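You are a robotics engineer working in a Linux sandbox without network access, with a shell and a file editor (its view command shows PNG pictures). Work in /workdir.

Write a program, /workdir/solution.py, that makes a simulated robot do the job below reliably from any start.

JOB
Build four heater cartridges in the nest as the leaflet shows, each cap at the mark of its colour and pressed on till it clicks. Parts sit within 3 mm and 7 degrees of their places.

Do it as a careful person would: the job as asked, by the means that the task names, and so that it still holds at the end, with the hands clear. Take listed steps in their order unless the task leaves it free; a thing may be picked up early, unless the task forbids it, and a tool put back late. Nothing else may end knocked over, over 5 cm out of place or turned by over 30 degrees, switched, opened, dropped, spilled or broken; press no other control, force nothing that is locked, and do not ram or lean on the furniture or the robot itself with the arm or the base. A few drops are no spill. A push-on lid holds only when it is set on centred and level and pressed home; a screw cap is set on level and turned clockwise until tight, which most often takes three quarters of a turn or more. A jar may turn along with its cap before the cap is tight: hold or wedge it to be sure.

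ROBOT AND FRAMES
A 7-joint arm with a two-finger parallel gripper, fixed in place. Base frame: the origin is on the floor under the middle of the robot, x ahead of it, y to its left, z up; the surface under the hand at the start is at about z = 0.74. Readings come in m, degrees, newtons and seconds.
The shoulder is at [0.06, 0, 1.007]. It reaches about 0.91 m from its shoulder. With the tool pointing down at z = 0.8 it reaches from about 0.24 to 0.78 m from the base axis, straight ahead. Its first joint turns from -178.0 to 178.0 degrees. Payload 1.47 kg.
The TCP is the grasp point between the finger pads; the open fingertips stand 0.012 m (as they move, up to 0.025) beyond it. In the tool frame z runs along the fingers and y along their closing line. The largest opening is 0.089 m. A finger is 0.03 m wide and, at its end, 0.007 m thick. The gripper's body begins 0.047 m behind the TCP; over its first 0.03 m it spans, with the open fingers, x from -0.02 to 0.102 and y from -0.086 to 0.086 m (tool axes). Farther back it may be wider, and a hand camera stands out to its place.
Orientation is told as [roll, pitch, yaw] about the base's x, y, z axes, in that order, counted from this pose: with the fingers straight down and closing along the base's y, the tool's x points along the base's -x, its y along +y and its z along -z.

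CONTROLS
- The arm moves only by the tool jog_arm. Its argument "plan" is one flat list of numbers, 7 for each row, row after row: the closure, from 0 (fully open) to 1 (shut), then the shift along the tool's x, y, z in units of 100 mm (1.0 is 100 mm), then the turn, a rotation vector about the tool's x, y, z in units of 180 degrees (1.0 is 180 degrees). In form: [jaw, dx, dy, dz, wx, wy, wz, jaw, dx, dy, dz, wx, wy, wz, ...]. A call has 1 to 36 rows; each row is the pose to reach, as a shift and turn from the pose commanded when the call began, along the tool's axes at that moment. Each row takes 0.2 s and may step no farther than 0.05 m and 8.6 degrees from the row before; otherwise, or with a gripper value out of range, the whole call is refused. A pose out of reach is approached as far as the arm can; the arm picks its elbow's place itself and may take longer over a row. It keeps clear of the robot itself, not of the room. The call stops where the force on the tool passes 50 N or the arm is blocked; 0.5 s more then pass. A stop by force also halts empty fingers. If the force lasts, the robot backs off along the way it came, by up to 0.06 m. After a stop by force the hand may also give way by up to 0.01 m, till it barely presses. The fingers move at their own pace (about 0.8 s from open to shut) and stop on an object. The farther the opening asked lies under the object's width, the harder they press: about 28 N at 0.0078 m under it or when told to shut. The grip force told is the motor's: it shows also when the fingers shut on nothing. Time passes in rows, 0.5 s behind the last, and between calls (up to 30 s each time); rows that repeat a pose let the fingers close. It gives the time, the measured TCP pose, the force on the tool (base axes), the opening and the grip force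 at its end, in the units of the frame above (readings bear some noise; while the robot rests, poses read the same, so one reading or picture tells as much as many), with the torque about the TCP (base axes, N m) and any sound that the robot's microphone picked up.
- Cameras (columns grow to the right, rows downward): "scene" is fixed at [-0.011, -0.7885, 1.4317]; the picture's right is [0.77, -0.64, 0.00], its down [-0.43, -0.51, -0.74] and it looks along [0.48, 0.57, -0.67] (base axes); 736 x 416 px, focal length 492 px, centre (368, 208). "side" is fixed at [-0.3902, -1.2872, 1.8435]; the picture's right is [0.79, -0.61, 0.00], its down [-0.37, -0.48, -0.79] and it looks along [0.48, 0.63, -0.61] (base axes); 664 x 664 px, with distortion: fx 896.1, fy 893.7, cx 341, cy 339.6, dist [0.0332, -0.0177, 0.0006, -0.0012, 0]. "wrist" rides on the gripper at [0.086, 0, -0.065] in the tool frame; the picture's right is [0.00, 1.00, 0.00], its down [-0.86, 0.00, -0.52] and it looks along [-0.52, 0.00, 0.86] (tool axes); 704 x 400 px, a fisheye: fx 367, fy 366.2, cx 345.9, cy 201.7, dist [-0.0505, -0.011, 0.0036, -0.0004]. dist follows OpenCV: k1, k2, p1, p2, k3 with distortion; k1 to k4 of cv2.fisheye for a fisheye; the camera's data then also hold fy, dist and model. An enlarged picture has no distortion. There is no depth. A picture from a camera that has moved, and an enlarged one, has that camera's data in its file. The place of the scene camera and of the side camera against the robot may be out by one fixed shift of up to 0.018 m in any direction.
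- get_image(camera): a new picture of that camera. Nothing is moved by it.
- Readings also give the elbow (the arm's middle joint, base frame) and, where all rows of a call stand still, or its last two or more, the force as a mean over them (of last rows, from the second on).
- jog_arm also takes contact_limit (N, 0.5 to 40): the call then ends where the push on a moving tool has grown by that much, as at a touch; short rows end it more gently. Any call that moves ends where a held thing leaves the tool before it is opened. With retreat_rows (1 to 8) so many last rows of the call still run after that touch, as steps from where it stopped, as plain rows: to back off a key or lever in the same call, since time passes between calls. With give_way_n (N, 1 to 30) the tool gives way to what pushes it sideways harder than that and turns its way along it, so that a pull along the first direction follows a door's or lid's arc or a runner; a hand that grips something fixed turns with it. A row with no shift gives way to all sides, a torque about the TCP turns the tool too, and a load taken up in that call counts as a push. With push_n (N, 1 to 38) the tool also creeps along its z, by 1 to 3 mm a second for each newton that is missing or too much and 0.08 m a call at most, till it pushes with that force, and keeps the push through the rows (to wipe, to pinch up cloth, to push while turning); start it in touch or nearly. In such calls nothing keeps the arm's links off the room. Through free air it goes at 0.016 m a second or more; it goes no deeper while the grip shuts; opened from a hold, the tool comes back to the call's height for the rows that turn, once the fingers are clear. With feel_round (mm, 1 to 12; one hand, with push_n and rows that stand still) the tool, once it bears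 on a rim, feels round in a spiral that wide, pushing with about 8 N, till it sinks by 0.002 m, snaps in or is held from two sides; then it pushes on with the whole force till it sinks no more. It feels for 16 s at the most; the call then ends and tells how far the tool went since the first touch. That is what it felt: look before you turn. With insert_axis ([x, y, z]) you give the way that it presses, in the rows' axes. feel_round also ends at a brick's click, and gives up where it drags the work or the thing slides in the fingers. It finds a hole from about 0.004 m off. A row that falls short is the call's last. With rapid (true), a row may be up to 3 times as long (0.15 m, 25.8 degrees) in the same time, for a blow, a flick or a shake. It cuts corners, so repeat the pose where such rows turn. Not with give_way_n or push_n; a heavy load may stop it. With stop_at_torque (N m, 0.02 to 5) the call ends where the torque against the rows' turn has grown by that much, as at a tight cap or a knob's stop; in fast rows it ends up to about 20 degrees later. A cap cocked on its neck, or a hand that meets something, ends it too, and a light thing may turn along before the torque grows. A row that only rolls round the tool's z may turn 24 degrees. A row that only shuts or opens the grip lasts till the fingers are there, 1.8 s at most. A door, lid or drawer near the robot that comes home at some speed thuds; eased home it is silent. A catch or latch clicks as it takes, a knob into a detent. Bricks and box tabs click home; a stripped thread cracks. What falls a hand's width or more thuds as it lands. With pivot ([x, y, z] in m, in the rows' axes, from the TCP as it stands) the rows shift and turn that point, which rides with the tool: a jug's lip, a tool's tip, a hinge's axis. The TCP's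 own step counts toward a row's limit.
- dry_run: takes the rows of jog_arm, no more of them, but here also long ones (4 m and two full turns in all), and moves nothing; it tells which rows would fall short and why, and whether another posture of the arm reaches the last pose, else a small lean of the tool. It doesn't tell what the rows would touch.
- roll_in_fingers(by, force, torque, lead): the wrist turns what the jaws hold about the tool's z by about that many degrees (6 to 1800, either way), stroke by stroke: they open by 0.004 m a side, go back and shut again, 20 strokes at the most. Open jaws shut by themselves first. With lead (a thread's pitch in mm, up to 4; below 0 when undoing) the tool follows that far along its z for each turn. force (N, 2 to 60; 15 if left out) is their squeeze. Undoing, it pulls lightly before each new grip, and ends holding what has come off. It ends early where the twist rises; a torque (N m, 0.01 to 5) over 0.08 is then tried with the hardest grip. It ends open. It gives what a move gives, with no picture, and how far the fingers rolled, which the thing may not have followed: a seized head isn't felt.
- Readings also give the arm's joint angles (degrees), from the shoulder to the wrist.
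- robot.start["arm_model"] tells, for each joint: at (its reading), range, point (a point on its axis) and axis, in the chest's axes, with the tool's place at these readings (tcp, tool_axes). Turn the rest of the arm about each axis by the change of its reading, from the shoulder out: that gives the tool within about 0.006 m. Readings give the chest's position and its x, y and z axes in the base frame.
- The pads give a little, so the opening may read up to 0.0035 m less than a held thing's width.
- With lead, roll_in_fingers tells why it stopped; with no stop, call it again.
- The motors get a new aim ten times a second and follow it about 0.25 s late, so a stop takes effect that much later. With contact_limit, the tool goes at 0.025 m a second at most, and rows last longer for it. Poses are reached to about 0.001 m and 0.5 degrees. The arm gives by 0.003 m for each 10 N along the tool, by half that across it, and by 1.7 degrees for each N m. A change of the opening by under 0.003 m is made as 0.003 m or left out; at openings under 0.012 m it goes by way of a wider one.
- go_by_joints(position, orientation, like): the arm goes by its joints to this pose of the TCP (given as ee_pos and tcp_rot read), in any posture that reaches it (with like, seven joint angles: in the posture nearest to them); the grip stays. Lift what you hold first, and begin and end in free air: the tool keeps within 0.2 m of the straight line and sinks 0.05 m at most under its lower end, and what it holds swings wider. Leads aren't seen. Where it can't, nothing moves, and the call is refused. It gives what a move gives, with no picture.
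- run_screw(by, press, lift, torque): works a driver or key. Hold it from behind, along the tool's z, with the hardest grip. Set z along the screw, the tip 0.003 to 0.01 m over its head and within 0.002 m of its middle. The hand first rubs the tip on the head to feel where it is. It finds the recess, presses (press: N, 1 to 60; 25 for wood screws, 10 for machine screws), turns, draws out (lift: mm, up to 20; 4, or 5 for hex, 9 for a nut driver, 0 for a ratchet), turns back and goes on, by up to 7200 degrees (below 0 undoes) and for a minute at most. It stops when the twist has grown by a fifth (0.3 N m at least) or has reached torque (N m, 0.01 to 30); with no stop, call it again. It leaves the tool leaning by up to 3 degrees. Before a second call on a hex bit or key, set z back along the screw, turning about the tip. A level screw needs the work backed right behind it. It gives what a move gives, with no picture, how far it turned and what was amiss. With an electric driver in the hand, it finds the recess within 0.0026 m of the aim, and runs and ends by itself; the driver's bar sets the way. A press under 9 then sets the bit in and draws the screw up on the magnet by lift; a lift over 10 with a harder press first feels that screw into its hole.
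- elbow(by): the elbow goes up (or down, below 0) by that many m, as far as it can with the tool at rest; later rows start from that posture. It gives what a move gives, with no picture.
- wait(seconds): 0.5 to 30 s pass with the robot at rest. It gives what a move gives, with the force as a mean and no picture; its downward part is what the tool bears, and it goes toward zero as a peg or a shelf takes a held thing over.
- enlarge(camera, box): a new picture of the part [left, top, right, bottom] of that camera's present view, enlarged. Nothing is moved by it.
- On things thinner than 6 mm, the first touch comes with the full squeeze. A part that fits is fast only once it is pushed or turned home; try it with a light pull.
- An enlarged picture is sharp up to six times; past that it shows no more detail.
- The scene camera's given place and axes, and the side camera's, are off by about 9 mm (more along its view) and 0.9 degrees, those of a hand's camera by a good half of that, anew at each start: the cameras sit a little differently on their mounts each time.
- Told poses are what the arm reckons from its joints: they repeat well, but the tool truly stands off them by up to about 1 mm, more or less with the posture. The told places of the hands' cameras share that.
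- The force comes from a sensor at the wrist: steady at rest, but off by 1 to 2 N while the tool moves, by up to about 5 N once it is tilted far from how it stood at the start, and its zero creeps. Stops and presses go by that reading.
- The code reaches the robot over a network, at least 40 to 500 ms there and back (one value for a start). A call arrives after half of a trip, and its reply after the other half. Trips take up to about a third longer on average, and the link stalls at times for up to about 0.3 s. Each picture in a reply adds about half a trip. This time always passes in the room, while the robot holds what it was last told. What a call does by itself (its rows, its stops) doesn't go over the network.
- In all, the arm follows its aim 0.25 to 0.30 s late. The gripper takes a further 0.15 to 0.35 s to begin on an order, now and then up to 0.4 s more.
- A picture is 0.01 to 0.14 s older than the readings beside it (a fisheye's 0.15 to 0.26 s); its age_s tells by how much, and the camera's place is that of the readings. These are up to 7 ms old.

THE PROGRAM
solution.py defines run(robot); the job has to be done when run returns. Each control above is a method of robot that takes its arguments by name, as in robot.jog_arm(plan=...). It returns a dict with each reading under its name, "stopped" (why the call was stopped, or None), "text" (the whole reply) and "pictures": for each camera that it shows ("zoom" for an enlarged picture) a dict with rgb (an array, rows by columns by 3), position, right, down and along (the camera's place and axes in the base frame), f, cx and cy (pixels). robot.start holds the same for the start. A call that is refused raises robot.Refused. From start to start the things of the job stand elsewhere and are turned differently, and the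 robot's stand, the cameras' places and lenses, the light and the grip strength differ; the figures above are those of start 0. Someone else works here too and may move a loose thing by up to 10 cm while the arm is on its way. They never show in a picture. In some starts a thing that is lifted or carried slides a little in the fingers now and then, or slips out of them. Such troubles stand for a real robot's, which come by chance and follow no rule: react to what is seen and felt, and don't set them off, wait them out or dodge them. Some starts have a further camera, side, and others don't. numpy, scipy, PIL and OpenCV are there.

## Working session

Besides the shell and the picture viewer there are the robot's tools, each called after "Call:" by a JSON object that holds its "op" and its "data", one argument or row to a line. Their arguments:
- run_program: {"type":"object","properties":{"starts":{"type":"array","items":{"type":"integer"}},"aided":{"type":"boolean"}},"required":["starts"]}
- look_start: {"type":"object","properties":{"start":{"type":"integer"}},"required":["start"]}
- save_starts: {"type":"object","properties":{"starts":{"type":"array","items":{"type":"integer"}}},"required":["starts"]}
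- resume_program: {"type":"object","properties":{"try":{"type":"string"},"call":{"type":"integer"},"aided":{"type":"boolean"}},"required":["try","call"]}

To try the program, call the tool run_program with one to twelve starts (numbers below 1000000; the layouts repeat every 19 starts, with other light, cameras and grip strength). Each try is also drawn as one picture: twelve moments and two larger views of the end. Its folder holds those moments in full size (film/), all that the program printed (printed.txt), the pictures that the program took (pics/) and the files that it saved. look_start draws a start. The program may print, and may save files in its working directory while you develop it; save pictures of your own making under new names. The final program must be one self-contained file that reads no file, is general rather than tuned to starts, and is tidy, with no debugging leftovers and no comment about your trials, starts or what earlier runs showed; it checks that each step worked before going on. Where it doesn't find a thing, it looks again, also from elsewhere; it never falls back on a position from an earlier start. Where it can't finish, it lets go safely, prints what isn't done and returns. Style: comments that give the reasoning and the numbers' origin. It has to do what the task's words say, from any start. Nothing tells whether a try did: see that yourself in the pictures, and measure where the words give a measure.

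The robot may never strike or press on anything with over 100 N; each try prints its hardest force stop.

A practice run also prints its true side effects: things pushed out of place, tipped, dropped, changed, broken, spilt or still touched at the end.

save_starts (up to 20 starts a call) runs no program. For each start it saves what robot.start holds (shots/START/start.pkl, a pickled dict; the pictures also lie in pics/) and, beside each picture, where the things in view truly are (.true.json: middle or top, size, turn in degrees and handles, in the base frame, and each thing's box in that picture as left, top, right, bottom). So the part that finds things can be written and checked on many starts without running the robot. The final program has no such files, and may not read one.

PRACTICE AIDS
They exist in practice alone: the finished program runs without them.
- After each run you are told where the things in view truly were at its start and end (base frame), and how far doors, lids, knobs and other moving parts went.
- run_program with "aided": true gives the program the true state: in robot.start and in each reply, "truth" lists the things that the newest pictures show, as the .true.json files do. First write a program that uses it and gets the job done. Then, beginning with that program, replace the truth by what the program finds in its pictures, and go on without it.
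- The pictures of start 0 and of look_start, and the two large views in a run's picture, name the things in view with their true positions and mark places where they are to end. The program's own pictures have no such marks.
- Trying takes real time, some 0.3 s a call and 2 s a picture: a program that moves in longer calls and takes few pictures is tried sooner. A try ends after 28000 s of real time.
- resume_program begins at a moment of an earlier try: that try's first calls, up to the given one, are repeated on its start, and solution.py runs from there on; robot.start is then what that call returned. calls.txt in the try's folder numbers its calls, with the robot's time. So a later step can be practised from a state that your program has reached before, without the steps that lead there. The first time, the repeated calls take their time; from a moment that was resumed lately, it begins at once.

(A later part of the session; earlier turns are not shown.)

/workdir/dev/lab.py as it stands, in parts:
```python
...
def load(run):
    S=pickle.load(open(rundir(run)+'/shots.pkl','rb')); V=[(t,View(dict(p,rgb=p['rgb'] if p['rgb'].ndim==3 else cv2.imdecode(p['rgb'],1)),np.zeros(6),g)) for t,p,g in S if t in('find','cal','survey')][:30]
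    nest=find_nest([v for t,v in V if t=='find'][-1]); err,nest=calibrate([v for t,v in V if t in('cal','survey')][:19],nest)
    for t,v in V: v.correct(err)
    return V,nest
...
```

```bash
cd /workdir && python3 - <<'E'
import json, numpy as np
t=json.load(open('shots/10017/pics/000_scene.true.json'))
items=t if isinstance(t,list) else t.get('things',t)
caps=[]
for it in items:
    s=json.dumps(it)
    if 'cap' in s or 'contact' in s: print(s[:200])
E
cat dev/debug.py | head -80; grep -n "DEV" dev/p*.py | head -30; sed -n 862,940p solution.py
```

```text
{"name": "brass contact", "centre": [0.532, 0.165, 0.75], "size": [0.02, 0.02, 0.012], "yaw": -50.0, "tilt": 0, "foot_top_z": [0.744, 0.756], "box": [473, 311, 484, 322]}
{"name": "brass contact", "centre": [0.56, 0.118, 0.75], "size": [0.02, 0.02, 0.012], "yaw": -50.0, "tilt": 0, "foot_top_z": [0.744, 0.756], "box": [500, 327, 511, 338]}
{"name": "brass contact", "centre": [0.599, 0.08, 0.75], "size": [0.02, 0.02, 0.012], "yaw": -50.0, "tilt": 0, "foot_top_z": [0.744, 0.756], "box": [529, 336, 540, 348]}
{"name": "brass contact", "centre": [0.634, 0.039, 0.75], "size": [0.02, 0.02, 0.012], "yaw": -50.0, "tilt": 0, "foot_top_z": [0.744, 0.756], "box": [558, 348, 569, 359]}


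# ---- development only ----
import pickle, time, os, traceback
np.set_printoptions(suppress=True, linewidth=200, legacy='1.25')
_RD = []; _SH = []; _N = [0]; _T = [0]
def trace(tag, shape, views, pose, extra=''):
    _N[0] += 1
    v = views[0]
    hand = f" hand {((pose.p - v.tool_p) @ v.tool_R / MM).round(1)}" if tag == 'held' else ''
    print(f"  #{_N[0]} t{_T[0]:.0f} {tag} {shape.name} fit {pose.fit:.2f} p {pose.p.round(4)} off-vertical {angle_between(pose.axis, UP):.1f}{hand} {extra}")
    _SH.append(('fit', dict(n=_N[0], tag=tag, shape=shape.name, p=pose.p, axis=pose.axis, fit=pose.fit, views=[w.index for w in views], squash=shape.squash, way=[(q.shape.name, q.pose.p, q.pose.axis) for q in v.in_the_way]), None))
_view = Eyes.view
def _view2(self, picture):
    v = _view(self, picture); v.index = len(_SH)
    kind = 'zoom' if picture.get('model') != 'fisheye' else _KIND[0]
    _SH.append((kind, dict(picture, rgb=cv2.imencode('.png', picture['rgb'])[1], err=self.mount_error, mount=self.mount), self.arm.gap)); return v
Eyes.view = _view2
_KIND = ['find']
_fn = find_nest
def find_nest(view):
    n = _fn(view)
    if n: _KIND[0] = 'cal'
    return n
_lob = Builder.look_over_bench
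def _lob2(self, *a):
    _KIND[0] = 'survey'; return _lob(self, *a)
Builder.look_over_bench = _lob2
_ts = Builder.take_stock
def _ts2(self, *a):
    t = time.time(); _ts(self, *a)
    print('stock', ' '.join(sh.name + ':' + ','.join(f'{p.pose.fit:.2f}' for p in self.loose if p.shape is sh) for sh in STEPS), f'{time.time() - t:.0f}s nest {self.nest.middle.round(4)} err {(self.eyes.mount_error * 1e3).round(1)} mount {(self.eyes.mount * 1e3).round(1)}')
Builder.take_stock = _ts2
_read = Arm.read
def _read2(self, reply):
    _T[0] = reply['t']; _RD.append([reply['t'], *reply['ee_pos'], *reply['tcp_rot'], *reply['joint angles'], *reply['force'], reply['finger_gap'], reply['grasp_force']])
    if reply.get('heard'): print('    heard', reply['heard'], reply['t'])
    if reply['stopped'] and 'as much as was asked' not in reply['stopped']: print('    STOP', reply['t'], reply['stopped'][:200])
    return _read(self, reply)
Arm.read = _read2
_TRUTH = {}
class _Spy:
    def __init__(s, r): s._r = r
    def __getattr__(s, n):
        f = getattr(s._r, n)
        if n in ('get_image', 'enlarge'):
            def h(**k):
                r = f(**k)
                if r.get('truth'): _SH.append(('truth', r['truth'], None))
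                return r
            return h
        if n != 'go_by_joints': return f
        def g(**k):
            try: return f(**k)
            except s._r.Refused as e:
                print('    go_by_joints no:', str(e)[:200], np.round(k['position'], 3), np.round(k['orientation']), np.round(k['like'])); raise
        return g
_run = run
def run(robot):
    import io, contextlib, sys
    log = open('log.txt', 'w', buffering=1); t = time.time(); err = None
    try:
        with contextlib.redirect_stdout(log): _run(_Spy(robot))
    except Exception:
        err = traceback.format_exc(); log.write(err)
    finally:
        log.close(); np.savetxt('reads.txt', np.array(_RD), fmt='%.4g'); pickle.dump(_SH, open('shots.pkl', 'wb'))
    L = [l.rstrip()[:110] for l in open('log.txt') if 'looking again' in l or 'Not done' in l or 'All four' in l or 'refused' in l or 'given up' in l or 'Stopped' in l]
    import resource
    print(len(L), '\n'.join(L[-2:]), f'[{time.time() - t:.0f}s cpu {time.process_time():.0f}s {resource.getrusage(0).ru_maxrss >> 10} MB]')
    if err: print(err[-700:])
dev/p5_bench.py:253:    print(f"    open? {inside:.0f} {rim:.0f}") #DEV
dev/p7_build.py:143:            print(f"    detour {arm.p.round(2)} {p.round(2)}") #DEV
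dev/p7_build.py:266:            trace("inspect", part.shape, views, part.pose, "wiped" * bool(left_out)) #DEV
dev/p7_build.py:350:        trace("pick", shape, [view], pose) #DEV
dev/p7_build.py:360:        print(f"    grip {arm.gap / MM:.1f} {arm.grip_force} f {arm.force}") #DEV
dev/p7_build.py:397:        print(f"rake {part.shape.name} at {part.pose.p.round(4)} {part.pose.axis.round(2)} way {reach.onward.round(2)} cost {reach.cost:.1f} lean {angle_between(reach.R[:, 2], -UP):.0f} facing {azimuth(reach.R[:, 2]):.0f} depth {depth / MM:.0f}") #DEV
dev/p7_build.py:409:            print(f"    edge {(arm.p[2] - lowest) / MM + 4:.1f} f {(arm.force - unloaded).round(1)}") #DEV
dev/p7_build.py:469:        trace("held", shape, [view], pose) #DEV
dev/p7_build.py:494:        trace("target", guide.shape, [view], pose) #DEV
dev/p7_build.py:514:        print("    lodged") #DEV
dev/p7_build.py:544:            print(f"    lowered: short {short / MM:.1f} aim-bore {((target - bore)[:2] / MM).round(1)} err {((arm.p - bottom)[:2] / MM).round(1)} f {arm.force} {arm.clicked}") #DEV
dev/p7_build.py:566:        trace("empty", BORE, [view], pose) #DEV
dev/p7_build.py:577:            trace("seated", shape, [view], pose, f"off {((pose.p - seat.p) / MM).round(1)}") #DEV
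dev/p7_build.py:594:            print(f"    press {force.round(1)} {((arm.p - start) / MM).round(1)} {arm.clicked}") #DEV
dev/p7_build.py:632:        print(f"{shape.name} {colour}: at {part.pose.p.round(4)} {part.pose.axis.round(2)} fit {part.pose.fit:.2f} tilt {pick.hold.tilt:.0f} {(pick.hold.p / MM).round()} cost {pick.cost:.1f} {'lay %.1f' % laying.cost if laying else ''}") #DEV

    def spots(self, floor, height, upright):
        """Places over such a floor where edges of many directions meet in all views, as at a small part."""
        mat, blue, grey, _, busy = self.level(floor + height)
        room = self.room_over(floor, height)
        if not upright:
            # A lying part takes many more guesses, so only what differs from its ground is tried.
            ground = mat + grey * (self.heights > self.nest.bench + 0.02) + blue * self.trays * (busy < 0.06)
            room &= tidy(ground < 0.45, cv2.MORPH_DILATE, 4 * MM)
        busy = busy * room
        return self.grid[(busy == ndimage.maximum_filter(busy, 13)) & (busy > 0.025)] + (floor + height) * UP

    def best_views(self, point):
        """The three nearest views that show all round the point."""
        around = point + 25 * MM * np.array([X, -X, Y, -Y])
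        views = [view for view in self.views if view.shows(around).all()]
        return sorted(views, key=lambda view: np.linalg.norm(view.eye - point))[:3]

    def clearance(self, shape, pose, extreme):
        """How high a part in this pose is over the ground, whose steps are only known to 6 mm."""
        points, radii = shape.spine(pose.p, pose.axis)
        ground = extreme(np.where(self.floor, 0, self.heights), 7)[self.cells(points)]
        return (points[:, 2] - radii * np.linalg.norm(pose.axis[:2]) - ground).min()

    def rests(self, shape, pose):
        """Whether a part in this pose would lie on something, neither in it nor in the air."""
        return (self.clearance(shape, pose, ndimage.minimum_filter) > -HEIGHT_DOUBT
                and self.clearance(shape, pose, ndimage.maximum_filter) < HEIGHT_DOUBT)

    def settled(self, shape, pose, doubt=HEIGHT_DOUBT):
        """The pose set down on the ground, if it is there for all that is known of its height."""
        drop = self.clearance(shape, pose, ndimage.minimum_filter)
        return replace(pose, p=pose.p - drop * UP) if abs(drop) < doubt else pose

    def find(self, shape, rises, floors, taken, least_fit):
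        """The poses of a shape at about these elevations that the views agree on best."""
        rough = []
        for rise, floor in itertools.product(rises, floors):
            upright = abs(rise) == 90
            axes = [np.sign(rise) * UP] if upright else [heading(a, rise) for a in range(0, 360, 15)]
            for spot in self.spots(floor, shape.over_lowest(rise), upright):
                views = self.best_views(spot)
                if len(views) > 1 and not any(part.covers(spot) for part in taken):
                    guesses = [Pose(spot, axis) for axis in axes]
                    starts = search(shape, views[:2], guesses, (X, Y), 16 * MM, 2.5 * MM, keep=2 - upright)
                    rough += [(start, views, upright) for start in starts]
        found, tried = [], []
        for start, views, upright in sorted(rough, key=lambda entry: -entry[0].fit):
            # At most three fits to a place, so that one thing doesn't use them all up.
            if len(tried) < 20 + 4 * len(rises) and sum(apart(start.p, p) < 20 * MM for p in tried) < 3:
                tried.append(start.p)
                pose = best_fit(shape, views, [start], tipping=not upright, reach=3 * MM)
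                if pose.fit > least_fit and self.rests(shape, pose):
                    colour = cap_colour(views[0], pose) if shape is CAP else ""
                    found.append(Part(shape, self.settled(shape, pose), colour))
        distinct = []
        for part in sorted(found, key=lambda part: -part.pose.fit):
            if not any(other.covers(part.middle) for other in distinct + taken):
                distinct.append(part)
        return distinct

    def ready_parts(self, shape, taken):
        """Parts that lie as they were laid out. Wide views are coarse, so a third of the outline has to do."""
        rises = (90, -90) if shape in (CAP, CONTACT) else [shape.rise]
        return self.find(shape, rises, [TRAY_FLOOR / 2], taken, 0.35)

    def suspects(self, shape, taken):
        """What might be a part in any other pose: toppled, upside down, leaning or on the nest."""
        rises = (90, shape.toppled, *((-20, 25, 37, 48, 60) if shape is UNIT else (25, -90)))
        return self.find(shape, rises, (TRAY_FLOOR / 2, NEST_HEIGHT), taken, 0.2)

    def slim(self):
        """Frees the memory that only the search for parts needs."""
        self.layers = self.levels = None
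        for view in self.views:
            view.edge_maps.clear()


@dataclass(eq=False)
```

```bash
cd /workdir && for d in runs/04[6-9]_*; do echo "== $d $(cmp -s $d/solution.py solution.py && echo same-file) $(tail -1 $d/calls.txt | cut -d' ' -f2) s"; cat $d/printed.txt; done; echo; grep -n -i -E "open\(|pickle|truth|DEV|start [0-9]|np\.load|imread" solution.py
```

```text
== runs/046_start10000 same-file 1104.0 s
All four cartridges are built.
== runs/046_start10001 same-file 905.6 s
All four cartridges are built.
== runs/046_start10002 same-file 1138.9 s
All four cartridges are built.
== runs/046_start10003 same-file 1028.9 s
yellow contact: the contact is not in the fingers; looking again
All four cartridges are built.
== runs/046_start10004 same-file 911.3 s
All four cartridges are built.
== runs/046_start10005 same-file 957.7 s
All four cartridges are built.
== runs/047_start10006 same-file 1023.6 s
red contact: the contact is not in the fingers; looking again
All four cartridges are built.
== runs/047_start10007 same-file 1082.5 s
All four cartridges are built.
== runs/047_start10008 same-file 939.8 s
All four cartridges are built.
== runs/047_start10009 same-file 1037.8 s
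red contact: the contact is no longer where it was seen; looking again
All four cartridges are built.
== runs/047_start10010 same-file 941.3 s
All four cartridges are built.
== runs/047_start10011 same-file 888.9 s
All four cartridges are built.
== runs/048_start10012 same-file 848.2 s
All four cartridges are built.
== runs/048_start10013 same-file 855.7 s
All four cartridges are built.
== runs/048_start10014 same-file 853.5 s
All four cartridges are built.
== runs/048_start10015 same-file 996.2 s
All four cartridges are built.
== runs/048_start10016 same-file 880.0 s
All four cartridges are built.
== runs/048_start10018 same-file 1068.4 s
All four cartridges are built.
== runs/049_start10017 same-file 1685.5 s
green unit: the unit is not in the fingers; looking again
yellow unit: the unit has swivelled too far in the fingers; looking again
red unit: the unit has swivelled too far in the fingers; looking again
blue contact: the contact is no longer where it was seen; looking again
blue contact: the fingers met something short of the contact; looking again
blue contact: the fingers met something short of the contact; looking again
green contact: the fingers met something short of the contact; looking again
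green contact: the fingers met something short of the contact; looking again
All four cartridges are built.

963:def looks_open(view, pose):
1624:        if shape is SHELL and pose.axis[2] > 0.7 and not looks_open(views[0], pose):
1670:        if shape is SHELL and part.upright and not looks_open(view, pose):
1887:            if pose.fit > least_fit and in_line and (shape is not SHELL or looks_open(view, pose)):
```

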